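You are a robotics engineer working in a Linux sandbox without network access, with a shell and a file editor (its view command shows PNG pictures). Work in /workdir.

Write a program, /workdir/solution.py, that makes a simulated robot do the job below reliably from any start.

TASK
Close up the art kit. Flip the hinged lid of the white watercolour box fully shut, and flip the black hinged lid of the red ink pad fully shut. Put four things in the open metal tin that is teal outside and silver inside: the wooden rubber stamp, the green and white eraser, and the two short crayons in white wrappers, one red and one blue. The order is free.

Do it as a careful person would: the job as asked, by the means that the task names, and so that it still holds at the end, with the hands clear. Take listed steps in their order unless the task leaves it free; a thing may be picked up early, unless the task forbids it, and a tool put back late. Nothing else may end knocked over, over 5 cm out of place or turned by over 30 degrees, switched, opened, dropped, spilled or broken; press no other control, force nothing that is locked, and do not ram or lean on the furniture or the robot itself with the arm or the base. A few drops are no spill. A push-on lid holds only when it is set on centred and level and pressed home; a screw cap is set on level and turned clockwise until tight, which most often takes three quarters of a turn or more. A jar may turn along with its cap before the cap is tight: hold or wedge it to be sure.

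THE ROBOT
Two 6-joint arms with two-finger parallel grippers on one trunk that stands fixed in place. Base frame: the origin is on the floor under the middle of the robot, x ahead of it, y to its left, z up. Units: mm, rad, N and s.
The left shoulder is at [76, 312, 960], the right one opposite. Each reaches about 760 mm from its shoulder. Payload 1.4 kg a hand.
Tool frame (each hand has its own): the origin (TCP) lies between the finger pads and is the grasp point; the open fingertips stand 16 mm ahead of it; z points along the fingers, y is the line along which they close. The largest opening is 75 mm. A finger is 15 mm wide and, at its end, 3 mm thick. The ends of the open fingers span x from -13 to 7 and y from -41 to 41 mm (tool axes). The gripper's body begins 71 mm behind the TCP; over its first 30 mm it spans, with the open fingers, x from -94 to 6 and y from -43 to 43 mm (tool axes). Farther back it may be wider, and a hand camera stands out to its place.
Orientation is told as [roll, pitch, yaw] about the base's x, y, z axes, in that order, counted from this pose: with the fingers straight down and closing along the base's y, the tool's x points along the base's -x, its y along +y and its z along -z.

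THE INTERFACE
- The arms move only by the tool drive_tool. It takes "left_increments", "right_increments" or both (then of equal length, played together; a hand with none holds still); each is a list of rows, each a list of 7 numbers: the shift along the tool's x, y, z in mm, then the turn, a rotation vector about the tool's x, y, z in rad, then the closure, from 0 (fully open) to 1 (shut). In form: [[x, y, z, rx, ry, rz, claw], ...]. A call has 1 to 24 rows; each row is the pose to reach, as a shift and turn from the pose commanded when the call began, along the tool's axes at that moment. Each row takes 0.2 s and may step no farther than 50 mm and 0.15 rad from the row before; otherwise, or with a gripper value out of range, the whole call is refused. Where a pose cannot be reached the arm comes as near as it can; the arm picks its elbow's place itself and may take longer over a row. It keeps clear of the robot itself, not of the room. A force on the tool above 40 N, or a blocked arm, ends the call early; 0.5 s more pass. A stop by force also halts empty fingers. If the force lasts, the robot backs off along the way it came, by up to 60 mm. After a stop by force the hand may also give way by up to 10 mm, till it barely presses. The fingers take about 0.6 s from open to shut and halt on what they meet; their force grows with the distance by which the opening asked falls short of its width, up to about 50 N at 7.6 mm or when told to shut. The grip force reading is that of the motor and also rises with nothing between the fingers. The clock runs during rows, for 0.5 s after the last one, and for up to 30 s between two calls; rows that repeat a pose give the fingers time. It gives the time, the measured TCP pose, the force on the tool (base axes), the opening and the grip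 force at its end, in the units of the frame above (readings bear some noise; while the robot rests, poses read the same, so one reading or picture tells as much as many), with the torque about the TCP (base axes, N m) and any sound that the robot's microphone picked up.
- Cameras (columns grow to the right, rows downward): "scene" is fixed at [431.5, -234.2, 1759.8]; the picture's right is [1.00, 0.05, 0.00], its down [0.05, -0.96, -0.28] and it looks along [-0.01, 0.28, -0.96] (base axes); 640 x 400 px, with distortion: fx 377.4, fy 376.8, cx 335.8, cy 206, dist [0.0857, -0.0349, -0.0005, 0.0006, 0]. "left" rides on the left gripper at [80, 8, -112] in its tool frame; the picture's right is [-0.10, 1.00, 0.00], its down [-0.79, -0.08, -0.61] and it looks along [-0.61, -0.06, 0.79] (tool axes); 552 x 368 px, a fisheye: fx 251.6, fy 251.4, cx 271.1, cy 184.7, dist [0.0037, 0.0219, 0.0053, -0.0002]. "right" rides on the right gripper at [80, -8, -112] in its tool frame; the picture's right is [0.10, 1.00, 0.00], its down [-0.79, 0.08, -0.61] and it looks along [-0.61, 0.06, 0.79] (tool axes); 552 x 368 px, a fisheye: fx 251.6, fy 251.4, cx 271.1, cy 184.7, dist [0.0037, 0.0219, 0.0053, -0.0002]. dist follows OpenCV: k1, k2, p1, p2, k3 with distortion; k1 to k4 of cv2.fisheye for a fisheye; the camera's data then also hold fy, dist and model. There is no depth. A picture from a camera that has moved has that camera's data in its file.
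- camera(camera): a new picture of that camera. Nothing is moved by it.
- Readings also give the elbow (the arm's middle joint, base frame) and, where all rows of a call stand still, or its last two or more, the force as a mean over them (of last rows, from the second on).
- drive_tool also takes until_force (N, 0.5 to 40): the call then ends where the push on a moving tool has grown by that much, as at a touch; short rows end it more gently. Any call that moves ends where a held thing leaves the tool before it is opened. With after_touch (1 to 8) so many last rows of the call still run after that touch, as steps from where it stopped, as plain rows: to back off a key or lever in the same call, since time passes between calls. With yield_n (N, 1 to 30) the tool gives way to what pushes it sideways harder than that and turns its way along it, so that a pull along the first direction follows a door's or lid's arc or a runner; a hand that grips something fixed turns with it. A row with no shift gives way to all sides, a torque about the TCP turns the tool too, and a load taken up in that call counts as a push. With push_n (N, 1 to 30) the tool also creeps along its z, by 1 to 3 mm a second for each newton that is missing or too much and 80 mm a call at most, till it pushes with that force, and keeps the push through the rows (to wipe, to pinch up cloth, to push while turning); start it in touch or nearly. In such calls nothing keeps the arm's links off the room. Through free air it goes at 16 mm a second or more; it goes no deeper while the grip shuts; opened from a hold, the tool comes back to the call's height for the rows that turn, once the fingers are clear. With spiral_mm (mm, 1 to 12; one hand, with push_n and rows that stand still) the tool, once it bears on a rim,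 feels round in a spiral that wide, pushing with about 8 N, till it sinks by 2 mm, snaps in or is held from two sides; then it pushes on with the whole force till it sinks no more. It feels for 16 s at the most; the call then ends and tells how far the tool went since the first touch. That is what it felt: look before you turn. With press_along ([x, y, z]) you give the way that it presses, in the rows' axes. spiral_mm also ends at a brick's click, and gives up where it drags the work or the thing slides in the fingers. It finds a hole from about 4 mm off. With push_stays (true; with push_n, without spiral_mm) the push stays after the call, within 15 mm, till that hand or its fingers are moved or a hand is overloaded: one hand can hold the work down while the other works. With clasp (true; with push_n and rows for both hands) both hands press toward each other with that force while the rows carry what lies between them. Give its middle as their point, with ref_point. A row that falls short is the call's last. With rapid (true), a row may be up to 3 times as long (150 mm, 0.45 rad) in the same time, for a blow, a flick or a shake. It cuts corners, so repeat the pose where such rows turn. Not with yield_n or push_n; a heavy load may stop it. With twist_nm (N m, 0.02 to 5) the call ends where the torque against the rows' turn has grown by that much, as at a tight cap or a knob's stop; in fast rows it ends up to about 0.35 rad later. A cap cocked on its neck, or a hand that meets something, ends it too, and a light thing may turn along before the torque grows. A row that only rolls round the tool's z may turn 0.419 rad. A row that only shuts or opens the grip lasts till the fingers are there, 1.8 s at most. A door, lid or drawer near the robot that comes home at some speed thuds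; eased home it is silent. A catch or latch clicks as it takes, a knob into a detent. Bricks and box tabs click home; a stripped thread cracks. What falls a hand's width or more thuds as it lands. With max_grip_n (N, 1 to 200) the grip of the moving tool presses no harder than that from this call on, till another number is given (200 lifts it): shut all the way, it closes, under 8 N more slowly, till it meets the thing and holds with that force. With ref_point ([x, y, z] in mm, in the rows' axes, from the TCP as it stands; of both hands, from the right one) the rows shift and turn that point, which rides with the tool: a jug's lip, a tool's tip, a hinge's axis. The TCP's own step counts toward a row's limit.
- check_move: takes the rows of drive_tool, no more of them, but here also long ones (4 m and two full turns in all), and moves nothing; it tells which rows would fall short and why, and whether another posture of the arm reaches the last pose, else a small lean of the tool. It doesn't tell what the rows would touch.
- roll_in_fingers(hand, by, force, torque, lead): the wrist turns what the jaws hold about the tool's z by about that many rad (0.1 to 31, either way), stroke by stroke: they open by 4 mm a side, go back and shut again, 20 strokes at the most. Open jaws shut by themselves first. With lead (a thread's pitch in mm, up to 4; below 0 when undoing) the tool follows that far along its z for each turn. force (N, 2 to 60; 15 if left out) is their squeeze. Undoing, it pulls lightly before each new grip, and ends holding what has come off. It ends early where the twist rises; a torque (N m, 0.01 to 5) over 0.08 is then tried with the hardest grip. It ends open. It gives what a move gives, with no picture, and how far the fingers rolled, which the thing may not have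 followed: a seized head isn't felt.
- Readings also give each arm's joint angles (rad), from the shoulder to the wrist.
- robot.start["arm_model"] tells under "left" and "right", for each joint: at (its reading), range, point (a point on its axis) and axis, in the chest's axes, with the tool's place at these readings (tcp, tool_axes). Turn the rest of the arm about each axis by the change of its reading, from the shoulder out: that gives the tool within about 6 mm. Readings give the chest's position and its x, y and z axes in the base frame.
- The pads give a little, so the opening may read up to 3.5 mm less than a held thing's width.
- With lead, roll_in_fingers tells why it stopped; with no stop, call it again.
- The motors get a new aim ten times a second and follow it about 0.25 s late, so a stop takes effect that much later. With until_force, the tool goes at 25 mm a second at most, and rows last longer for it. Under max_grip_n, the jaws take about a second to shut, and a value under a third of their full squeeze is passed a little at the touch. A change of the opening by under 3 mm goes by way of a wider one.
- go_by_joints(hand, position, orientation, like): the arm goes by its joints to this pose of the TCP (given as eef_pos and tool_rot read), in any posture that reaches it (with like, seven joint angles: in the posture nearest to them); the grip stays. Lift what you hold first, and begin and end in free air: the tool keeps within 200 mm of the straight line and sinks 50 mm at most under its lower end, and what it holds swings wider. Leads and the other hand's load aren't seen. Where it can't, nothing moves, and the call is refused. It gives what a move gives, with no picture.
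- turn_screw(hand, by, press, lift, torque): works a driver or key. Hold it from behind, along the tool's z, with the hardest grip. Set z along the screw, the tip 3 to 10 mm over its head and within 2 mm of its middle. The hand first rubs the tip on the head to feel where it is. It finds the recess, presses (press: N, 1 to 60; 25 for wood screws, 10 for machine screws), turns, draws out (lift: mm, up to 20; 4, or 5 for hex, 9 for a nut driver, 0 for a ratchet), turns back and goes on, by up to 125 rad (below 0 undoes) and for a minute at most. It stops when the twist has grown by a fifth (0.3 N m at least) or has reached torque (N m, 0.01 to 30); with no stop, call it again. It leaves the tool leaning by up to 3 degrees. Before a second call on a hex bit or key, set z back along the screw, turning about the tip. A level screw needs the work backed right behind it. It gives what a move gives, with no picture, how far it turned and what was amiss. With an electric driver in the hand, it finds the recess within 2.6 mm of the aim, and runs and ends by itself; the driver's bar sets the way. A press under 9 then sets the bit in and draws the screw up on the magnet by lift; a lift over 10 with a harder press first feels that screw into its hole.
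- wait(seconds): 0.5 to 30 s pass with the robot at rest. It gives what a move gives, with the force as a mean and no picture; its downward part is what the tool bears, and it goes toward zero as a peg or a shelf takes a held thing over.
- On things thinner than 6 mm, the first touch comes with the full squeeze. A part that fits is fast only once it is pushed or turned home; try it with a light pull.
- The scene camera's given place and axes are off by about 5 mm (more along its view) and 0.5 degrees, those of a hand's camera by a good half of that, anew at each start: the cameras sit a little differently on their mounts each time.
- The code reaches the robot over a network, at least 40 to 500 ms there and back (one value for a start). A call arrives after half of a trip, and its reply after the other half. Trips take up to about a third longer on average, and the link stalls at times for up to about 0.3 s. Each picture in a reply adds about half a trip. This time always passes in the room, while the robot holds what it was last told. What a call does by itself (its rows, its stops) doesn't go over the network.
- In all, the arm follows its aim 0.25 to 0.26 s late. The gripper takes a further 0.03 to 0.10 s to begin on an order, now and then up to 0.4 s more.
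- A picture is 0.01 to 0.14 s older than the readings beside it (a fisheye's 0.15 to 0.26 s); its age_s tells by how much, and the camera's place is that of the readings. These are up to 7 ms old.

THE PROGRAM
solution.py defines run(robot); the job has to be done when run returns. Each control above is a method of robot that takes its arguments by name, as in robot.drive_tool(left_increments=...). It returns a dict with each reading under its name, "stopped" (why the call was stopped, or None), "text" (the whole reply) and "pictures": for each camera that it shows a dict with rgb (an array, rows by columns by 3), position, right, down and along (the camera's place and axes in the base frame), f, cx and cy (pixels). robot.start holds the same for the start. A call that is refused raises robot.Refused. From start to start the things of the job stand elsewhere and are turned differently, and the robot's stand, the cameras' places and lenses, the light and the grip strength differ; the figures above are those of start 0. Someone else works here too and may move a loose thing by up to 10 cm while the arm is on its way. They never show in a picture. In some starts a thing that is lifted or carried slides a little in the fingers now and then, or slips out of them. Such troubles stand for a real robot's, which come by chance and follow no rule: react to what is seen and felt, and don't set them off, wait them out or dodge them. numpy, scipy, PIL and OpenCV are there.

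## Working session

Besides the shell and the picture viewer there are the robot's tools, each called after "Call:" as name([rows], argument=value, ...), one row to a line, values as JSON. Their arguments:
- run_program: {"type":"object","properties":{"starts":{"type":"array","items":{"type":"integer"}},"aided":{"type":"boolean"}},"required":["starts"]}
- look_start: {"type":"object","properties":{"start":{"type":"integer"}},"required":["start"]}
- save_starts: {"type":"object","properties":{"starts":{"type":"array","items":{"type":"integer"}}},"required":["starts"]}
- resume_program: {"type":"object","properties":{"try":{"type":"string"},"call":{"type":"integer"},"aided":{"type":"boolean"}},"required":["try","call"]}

Start 0 reads:
t: 0.0
left_eef_pos: [251.4, 477.1, 985.7]
left_tool_rot: [0.01, 0.002, 0.0]
left_ft_force: [0.2, -0.2, 0.6]
left_ft_torque: [0.05, 0.01, 0.0]
left_opening: 75.0
left_grip_force: 0.1
left_joint angles: [-0.641, 0.08, 0.0, 1.721, 1.337, 1.581, -0.639]
left_elbow: [93.0, 325.0, 1223.1]
right_eef_pos: [254.9, -94.2, 1016.1]
right_tool_rot: [0.01, 0.002, 0.0]
right_ft_force: [0.3, 0.3, 0.3]
right_ft_torque: [-0.01, 0.01, 0.04]
right_opening: 75.0
right_grip_force: 0.0
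right_joint angles: [0.707, 0.169, 0.0, 1.497, 1.47, 1.562, 0.705]
right_elbow: [109.0, -258.0, 1220.1]
chest position: [-0.1, 0.1, 960.0]
chest axes: [[1.0, -0.0002, 0.0], [0.0002, 1.0, 0.0], [0.0, 0.0, 1.0]]
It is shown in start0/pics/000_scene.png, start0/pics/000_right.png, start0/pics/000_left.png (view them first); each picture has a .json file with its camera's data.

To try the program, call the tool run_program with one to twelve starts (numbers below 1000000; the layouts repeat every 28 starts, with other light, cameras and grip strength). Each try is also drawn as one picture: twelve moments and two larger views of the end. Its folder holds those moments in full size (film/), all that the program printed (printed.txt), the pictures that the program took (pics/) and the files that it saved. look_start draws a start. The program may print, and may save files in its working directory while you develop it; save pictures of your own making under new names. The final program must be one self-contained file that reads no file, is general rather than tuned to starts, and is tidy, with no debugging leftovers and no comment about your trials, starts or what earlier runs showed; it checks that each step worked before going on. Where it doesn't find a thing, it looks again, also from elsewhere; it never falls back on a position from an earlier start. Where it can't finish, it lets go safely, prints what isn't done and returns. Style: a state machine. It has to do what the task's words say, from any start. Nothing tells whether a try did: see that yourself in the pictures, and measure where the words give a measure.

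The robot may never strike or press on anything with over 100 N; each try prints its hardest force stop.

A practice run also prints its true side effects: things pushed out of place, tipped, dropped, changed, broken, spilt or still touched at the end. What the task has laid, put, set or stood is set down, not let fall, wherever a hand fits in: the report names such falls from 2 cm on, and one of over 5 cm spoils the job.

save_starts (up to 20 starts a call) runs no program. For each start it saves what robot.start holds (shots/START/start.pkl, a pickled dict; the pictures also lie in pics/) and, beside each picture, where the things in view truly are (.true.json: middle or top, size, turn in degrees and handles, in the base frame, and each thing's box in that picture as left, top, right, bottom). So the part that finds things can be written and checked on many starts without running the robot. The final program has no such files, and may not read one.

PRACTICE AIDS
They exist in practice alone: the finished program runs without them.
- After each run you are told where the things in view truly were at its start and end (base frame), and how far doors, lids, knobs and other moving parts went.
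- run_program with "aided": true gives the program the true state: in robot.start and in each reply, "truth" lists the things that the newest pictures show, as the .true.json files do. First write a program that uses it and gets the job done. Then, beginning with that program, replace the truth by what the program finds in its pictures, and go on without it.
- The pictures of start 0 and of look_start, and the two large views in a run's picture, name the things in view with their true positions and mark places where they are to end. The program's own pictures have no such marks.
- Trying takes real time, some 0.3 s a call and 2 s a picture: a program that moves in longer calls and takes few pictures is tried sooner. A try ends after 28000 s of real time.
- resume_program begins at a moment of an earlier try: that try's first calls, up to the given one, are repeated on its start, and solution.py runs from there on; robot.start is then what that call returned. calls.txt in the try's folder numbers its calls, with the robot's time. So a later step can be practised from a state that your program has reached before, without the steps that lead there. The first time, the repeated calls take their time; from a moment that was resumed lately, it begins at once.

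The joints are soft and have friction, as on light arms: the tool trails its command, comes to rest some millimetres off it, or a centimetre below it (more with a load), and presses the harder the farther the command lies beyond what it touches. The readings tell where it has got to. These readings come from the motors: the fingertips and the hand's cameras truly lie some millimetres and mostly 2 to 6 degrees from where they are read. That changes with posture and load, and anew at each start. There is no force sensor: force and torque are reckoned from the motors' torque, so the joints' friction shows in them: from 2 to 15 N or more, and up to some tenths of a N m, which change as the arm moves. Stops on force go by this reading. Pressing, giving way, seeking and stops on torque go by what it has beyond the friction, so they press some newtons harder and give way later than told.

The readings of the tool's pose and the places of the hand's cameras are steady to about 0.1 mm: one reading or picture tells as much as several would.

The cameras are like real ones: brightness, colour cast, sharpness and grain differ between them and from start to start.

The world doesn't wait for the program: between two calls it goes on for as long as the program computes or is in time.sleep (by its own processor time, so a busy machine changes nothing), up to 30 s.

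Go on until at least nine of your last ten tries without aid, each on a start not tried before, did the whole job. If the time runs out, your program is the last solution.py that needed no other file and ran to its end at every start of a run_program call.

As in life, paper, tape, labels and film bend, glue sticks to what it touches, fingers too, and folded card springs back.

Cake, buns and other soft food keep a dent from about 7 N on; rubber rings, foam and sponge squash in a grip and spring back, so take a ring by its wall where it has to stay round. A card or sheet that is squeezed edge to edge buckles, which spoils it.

```bash
cd /workdir; ls -laR . | head -50; cat start0/pics/*.json; nproc; free -g; python3 -c "import cv2, scipy, numpy; print(cv2.__version__, scipy.__version__, numpy.__version__)"; python3 --version; pip list 2>/dev/null
```

```text
.:
total 16
drwxr-xr-x  4 agent agent 4096 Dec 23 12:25 .
drwxr-xr-x 22 root  root  4096 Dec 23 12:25 ..
drwxr-xr-x  2 agent agent 4096 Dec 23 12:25 pics
drwxr-xr-x  3 agent agent 4096 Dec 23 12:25 start0

./pics:
total 8
drwxr-xr-x 2 agent agent 4096 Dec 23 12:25 .
drwxr-xr-x 4 agent agent 4096 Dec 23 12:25 ..

./start0:
total 12
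drwxr-xr-x 3 agent agent 4096 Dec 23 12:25 .
drwxr-xr-x 4 agent agent 4096 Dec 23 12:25 ..
drwxr-xr-x 2 agent agent 4096 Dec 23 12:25 pics

./start0/pics:
total 960
drwxr-xr-x 2 agent agent   4096 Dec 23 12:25 .
drwxr-xr-x 3 agent agent   4096 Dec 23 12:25 ..
-rw-r--r-- 1 agent agent    272 Jan  1  1970 000_left.json
-rw-r--r-- 1 agent agent 265262 Jan  1  1970 000_left.png
-rw-r--r-- 1 agent agent    273 Jan  1  1970 000_right.json
-rw-r--r-- 1 agent agent 291678 Jan  1  1970 000_right.png
-rw-r--r-- 1 agent agent    274 Jan  1  1970 000_scene.json
-rw-r--r-- 1 agent agent 399822 Jan  1  1970 000_scene.png
{"position": [172.2, 483.5, 1096.7], "right": [0.0966, 0.9953, 0.0093], "down": [0.7891, -0.0823, 0.6087], "along": [0.6066, -0.0516, -0.7933], "f": 251.6, "cx": 271.1, "cy": 184.7, "fy": 251.4, "dist": [0.0037, 0.0219, 0.0053, -0.0002], "model": "fisheye", "age_s": 0.19}{"position": [176.7, -102.6, 1128.4], "right": [-0.0978, 0.9951, 0.0097], "down": [0.7887, 0.0716, 0.6106], "along": [0.6069, 0.0674, -0.7918], "f": 251.6, "cx": 271.1, "cy": 184.7, "fy": 251.4, "dist": [0.0037, 0.0219, 0.0053, -0.0002], "model": "fisheye", "age_s": 0.221}{"position": [431.5, -234.2, 1759.8], "right": [0.9985, 0.0541, 0.0], "down": [0.052, -0.9597, -0.2762], "along": [-0.0149, 0.2758, -0.9611], "f": 377.4, "cx": 335.8, "cy": 206.0, "fy": 376.8, "dist": [0.0857, -0.0349, -0.0005, 0.0006, 0], "model": "radial", "age_s": 0.071}2
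               total        used        free      shared  buff/cache   available
Mem:               3           0           3           0           0           3
Swap:              0           0           0
4.12.0 1.16.1 2.3.5
Python 3.13.15
```

View /workdir/start0/pics/000_scene.png

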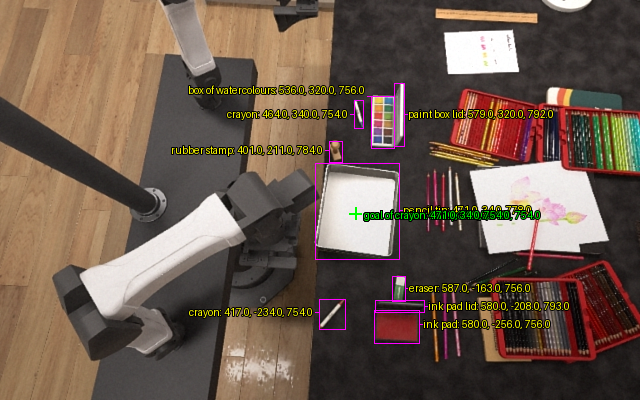

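View /workdir/start0/pics/000_right.png

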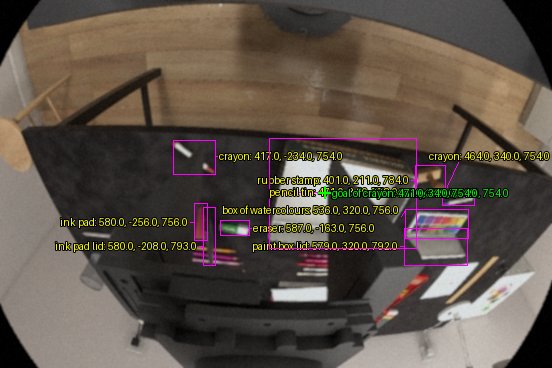

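View /workdir/start0/pics/000_left.png

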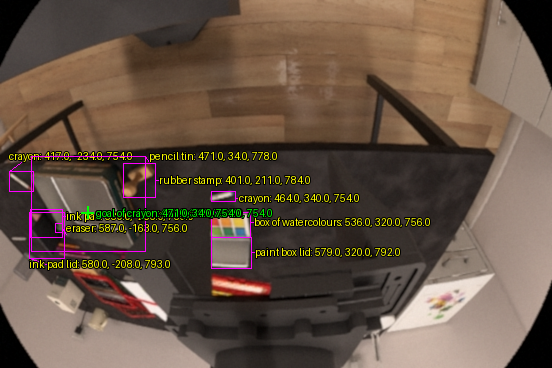

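Call:
save_starts(starts=[0,1,2,3,4,5,6,7,8,9,10,11,12,13,14,15,16,17,18,19])

```text
shots/0: start.pkl, pics/000_scene.true.json, pics/000_right.true.json, pics/000_left.true.json
shots/1: start.pkl, pics/000_scene.true.json, pics/000_right.true.json, pics/000_left.true.json
shots/2: start.pkl, pics/000_scene.true.json, pics/000_right.true.json, pics/000_left.true.json
shots/3: start.pkl, pics/000_scene.true.json, pics/000_right.true.json, pics/000_left.true.json
shots/4: start.pkl, pics/000_scene.true.json, pics/000_right.true.json, pics/000_left.true.json
shots/5: start.pkl, pics/000_scene.true.json, pics/000_right.true.json, pics/000_left.true.json
shots/6: start.pkl, pics/000_scene.true.json, pics/000_right.true.json, pics/000_left.true.json
shots/7: start.pkl, pics/000_scene.true.json, pics/000_right.true.json, pics/000_left.true.json
shots/8: start.pkl, pics/000_scene.true.json, pics/000_right.true.json, pics/000_left.true.json
shots/9: start.pkl, pics/000_scene.true.json, pics/000_right.true.json, pics/000_left.true.json
shots/10: start.pkl, pics/000_scene.true.json, pics/000_right.true.json, pics/000_left.true.json
shots/11: start.pkl, pics/000_scene.true.json, pics/000_right.true.json, pics/000_left.true.json
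shots/12: start.pkl, pics/000_scene.true.json, pics/000_right.true.json, pics/000_left.true.json
shots/13: start.pkl, pics/000_scene.true.json, pics/000_right.true.json, pics/000_left.true.json
shots/14: start.pkl, pics/000_scene.true.json, pics/000_right.true.json, pics/000_left.true.json
shots/15: start.pkl, pics/000_scene.true.json, pics/000_right.true.json, pics/000_left.true.json
shots/16: start.pkl, pics/000_scene.true.json, pics/000_right.true.json, pics/000_left.true.json
shots/17: start.pkl, pics/000_scene.true.json, pics/000_right.true.json, pics/000_left.true.json
shots/18: start.pkl, pics/000_scene.true.json, pics/000_right.true.json, pics/000_left.true.json
shots/19: start.pkl, pics/000_scene.true.json, pics/000_right.true.json, pics/000_left.true.json
```

```bash
cd /workdir; ls -R shots | head -40
```

```text
shots:
0
1
10
11
12
13
14
15
16
17
18
19
2
3
4
5
6
7
8
9

shots/0:
pics
start.pkl

shots/0/pics:
000_left.json
000_left.png
000_left.true.json
000_right.json
000_right.png
000_right.true.json
000_scene.json
000_scene.png
000_scene.true.json

shots/1:
pics
start.pkl
```

```bash
cd /workdir; cat shots/0/pics/000_scene.true.json; echo; python3 -c "
import pickle, numpy as np
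d=pickle.load(open('shots/0/start.pkl','rb'))
for k,v in d.items():
    if k=='pictures':
        for c,p in v.items():
            print(c,{a:(b.shape if hasattr(b,'shape') and b.ndim==3 else b) for a,b in p.items()})
    else: print(k,repr(v))
"
```

```text
{"time_s": 0.0, "things": [{"name": "paint box lid", "centre": [579.0, 320.0, 792.0], "handles": [[579.0, 320.0, 825.0]], "moves": "turns", "axis": [0.0, 1.0, 0.0], "pivot": [570.0, 320.0, 758.0], "now": 95.0, "shut_open": [0.0, 180.0], "box": [394, 83, 404, 146]}, {"name": "ink pad lid", "centre": [580.0, -208.0, 793.0], "handles": [[580.0, -204.0, 829.0]], "moves": "turns", "axis": [-1.0, 0.0, 0.0], "pivot": [580.0, -220.0, 758.0], "now": 100.1, "shut_open": [0.0, 180.0], "box": [375, 300, 424, 312]}, {"name": "rubber stamp", "centre": [401.0, 211.0, 784.0], "size": [52.0, 25.0, 68.0], "yaw": -70.0, "tilt": 0, "foot_top_z": [750.0, 818.0], "box": [329, 141, 342, 162]}, {"name": "tin", "top": [471.0, 34.0, 754.0], "size": [226.0, 192.0], "yaw": 85.0}, {"name": "eraser", "centre": [587.0, -163.0, 756.0], "size": [62.0, 22.0, 12.0], "yaw": 82.0, "tilt": 0, "foot_top_z": [750.0, 762.0], "box": [392, 276, 405, 301]}, {"name": "crayon", "centre": [464.0, 340.0, 754.0], "size": [92.0, 8.0, 8.0], "yaw": -74.0, "tilt": 0, "foot_top_z": [750.0, 758.0], "box": [354, 100, 363, 128]}, {"name": "crayon", "centre": [417.0, -234.0, 754.0], "size": [92.0, 8.0, 8.0], "yaw": 51.0, "tilt": 0, "foot_top_z": [750.0, 758.0], "box": [319, 299, 345, 329]}, {"name": "pencil tin", "centre": [471.0, 34.0, 778.0], "size": [232.0, 198.0, 56.0], "yaw": 85.0, "tilt": 0, "foot_top_z": [750.0, 806.0], "box": [315, 163, 399, 259]}, {"name": "box of watercolours", "centre": [536.0, 320.0, 756.0], "size": [164.0, 66.0, 12.0], "yaw": -90.0, "tilt": 0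, "foot_top_z": [750.0, 762.0], "box": [371, 96, 394, 148]}, {"name": "ink pad", "centre": [580.0, -256.0, 756.0], "size": [110.0, 72.0, 12.0], "yaw": 0.0, "tilt": 0, "foot_top_z": [750.0, 762.0], "box": [374, 310, 419, 343]}]}
stopped None
text 't: 0.0\nleft_eef_pos: [251.4, 477.1, 985.7]\nleft_tool_rot: [0.01, 0.002, 0.0]\nleft_ft_force: [0.2, -0.2, 0.6]\nleft_ft_torque: [0.05, 0.01, 0.0]\nleft_opening: 75.0\nleft_grip_force: 0.1\nleft_joint angles: [-0.641, 0.08, 0.0, 1.721, 1.337, 1.581, -0.639]\nleft_elbow: [93.0, 325.0, 1223.1]\nright_eef_pos: [254.9, -94.2, 1016.1]\nright_tool_rot: [0.01, 0.002, 0.0]\nright_ft_force: [0.3, 0.3, 0.3]\nright_ft_torque: [-0.01, 0.01, 0.04]\nright_opening: 75.0\nright_grip_force: 0.0\nright_joint angles: [0.707, 0.169, 0.0, 1.497, 1.47, 1.562, 0.705]\nright_elbow: [109.0, -258.0, 1220.1]\nchest position: [-0.1, 0.1, 960.0]\nchest axes: [[1.0, -0.0002, 0.0], [0.0002, 1.0, 0.0], [0.0, 0.0, 1.0]]'
t 0.0
left_eef_pos [251.4, 477.1, 985.7]
left_tool_rot [0.01, 0.002, 0.0]
left_ft_force [0.2, -0.2, 0.6]
left_ft_torque [0.05, 0.01, 0.0]
left_opening 75.0
left_grip_force 0.1
left_joint angles [-0.641, 0.08, 0.0, 1.721, 1.337, 1.581, -0.639]
left_elbow [93.0, 325.0, 1223.1]
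right_eef_pos [254.9, -94.2, 1016.1]
right_tool_rot [0.01, 0.002, 0.0]
right_ft_force [0.3, 0.3, 0.3]
right_ft_torque [-0.01, 0.01, 0.04]
right_opening 75.0
right_grip_force 0.0
right_joint angles [0.707, 0.169, 0.0, 1.497, 1.47, 1.562, 0.705]
right_elbow [109.0, -258.0, 1220.1]
chest position [-0.1, 0.1, 960.0]
chest axes [[1.0, -0.0002, 0.0], [0.0002, 1.0, 0.0], [0.0, 0.0, 1.0]]
scene {'position': array([ 431.5, -234.2, 1759.8]), 'right': array([0.9985, 0.0541, 0.    ]), 'down': array([ 0.052 , -0.9597, -0.2762]), 'along': array([-0.0149,  0.2758, -0.9611]), 'f': 377.4, 'cx': 335.8, 'cy': 206.0, 'fy': 376.8, 'dist': array([ 0.0857, -0.0349, -0.0005,  0.0006,  0.    ]), 'model': 'radial', 'age_s': 0.071, 'rgb': (400, 640, 3)}
right {'position': array([ 176.7, -102.6, 1128.4]), 'right': array([-0.0978,  0.9951,  0.0097]), 'down': array([0.7887, 0.0716, 0.6106]), 'along': array([ 0.6069,  0.0674, -0.7918]), 'f': 251.6, 'cx': 271.1, 'cy': 184.7, 'fy': 251.4, 'dist': array([ 0.0037,  0.0219,  0.0053, -0.0002]), 'model': 'fisheye', 'age_s': 0.221, 'rgb': (368, 552, 3)}
left {'position': array([ 172.2,  483.5, 1096.7]), 'right': array([0.0966, 0.9953, 0.0093]), 'down': array([ 0.7891, -0.0823,  0.6087]), 'along': array([ 0.6066, -0.0516, -0.7933]), 'f': 251.6, 'cx': 271.1, 'cy': 184.7, 'fy': 251.4, 'dist': array([ 0.0037,  0.0219,  0.0053, -0.0002]), 'model': 'fisheye', 'age_s': 0.19, 'rgb': (368, 552, 3)}
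arm_model {'left': {'at': [-0.64019, 0.08011, 0.0, 1.72037, 1.3364, 1.58057, -0.63914], 'range': [[-2.58309, 3.01942], [-1.53589, 2.05949], [0.0, 0.0], [0.03491, 3.05433], [-1.53589, 1.53589], [0.03491, 3.10669], [-2.05949, 2.05949]], 'point': [[60.0, 300.0, -40.9], [76.1, 311.9, 0.0], [76.1, 311.9, 0.0], [93.0, 324.5, 263.2], [295.3, 475.2, 265.8], [327.2, 499.0, 192.0], [295.5, 475.8, 156.5]], 'axis': [[0.0, 0.0, -1.0], [-0.5973, 0.802, 0.0], [0.0, 0.0, 0.0], [-0.5973, 0.802, 0.0], [-0.5973, 0.802, 0.0], [0.802, 0.5973, 0.0048], [0.0021, -0.0107, 0.9999]], 'slides': [False, False, False, False, False, False, False], 'tcp': [251.2, 477.2, 25.6], 'tool_axes': [[-1.0, -0.0011, 0.0021], [-0.001, 0.9999, 0.0107], [-0.0021, 0.0107, -0.9999]]}, 'right': {'at': [0.70651, 0.16912, 0.0, 1.49749, 1.46974, 1.5619, 0.70581], 'range': [[-2.58309, 3.01942], [-1.53589, 2.05949], [0.0, 0.0], [0.03491, 3.05433], [-1.53589, 1.53589], [0.03491, 3.10669], [-2.05949, 2.05949]], 'point': [[60.0, -300.0, -40.9], [75.2, -287.0, 0.0], [75.2, -287.0, 0.0], [109.0, -258.2, 260.2], [298.9, -96.1, 296.5], [329.2, -70.3, 222.7], [299.1, -95.5, 187.2]], 'axis': [[0.0, 0.0, 1.0], [-0.6491, 0.7607, 0.0], [0.0, 0.0, 0.0], [-0.6491, 0.7607, 0.0], [-0.6491, 0.7607, 0.0], [-0.7607, -0.6491, -0.0053], [-0.0018, 0.0102, -0.9999]], 'slides': [False, False, False, False, False, False, False], 'tcp': [254.9, -94.2, 56.3], 'tool_axes': [[-1.0, -0.0007, 0.0018], [-0.0007, 0.9999, 0.0102], [-0.0018, 0.0102, -0.9999]]}}
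```

Call:
save_starts(starts=[20,21,22,23,24,25,26,27])

```text
shots/20: start.pkl, pics/000_scene.true.json, pics/000_right.true.json, pics/000_left.true.json
shots/21: start.pkl, pics/000_scene.true.json, pics/000_right.true.json, pics/000_left.true.json
shots/22: start.pkl, pics/000_scene.true.json, pics/000_right.true.json, pics/000_left.true.json
shots/23: start.pkl, pics/000_scene.true.json, pics/000_right.true.json, pics/000_left.true.json
shots/24: start.pkl, pics/000_scene.true.json, pics/000_right.true.json, pics/000_left.true.json
shots/25: start.pkl, pics/000_scene.true.json, pics/000_right.true.json, pics/000_left.true.json
shots/26: start.pkl, pics/000_scene.true.json, pics/000_right.true.json, pics/000_left.true.json
shots/27: start.pkl, pics/000_scene.true.json, pics/000_right.true.json, pics/000_left.true.json
```

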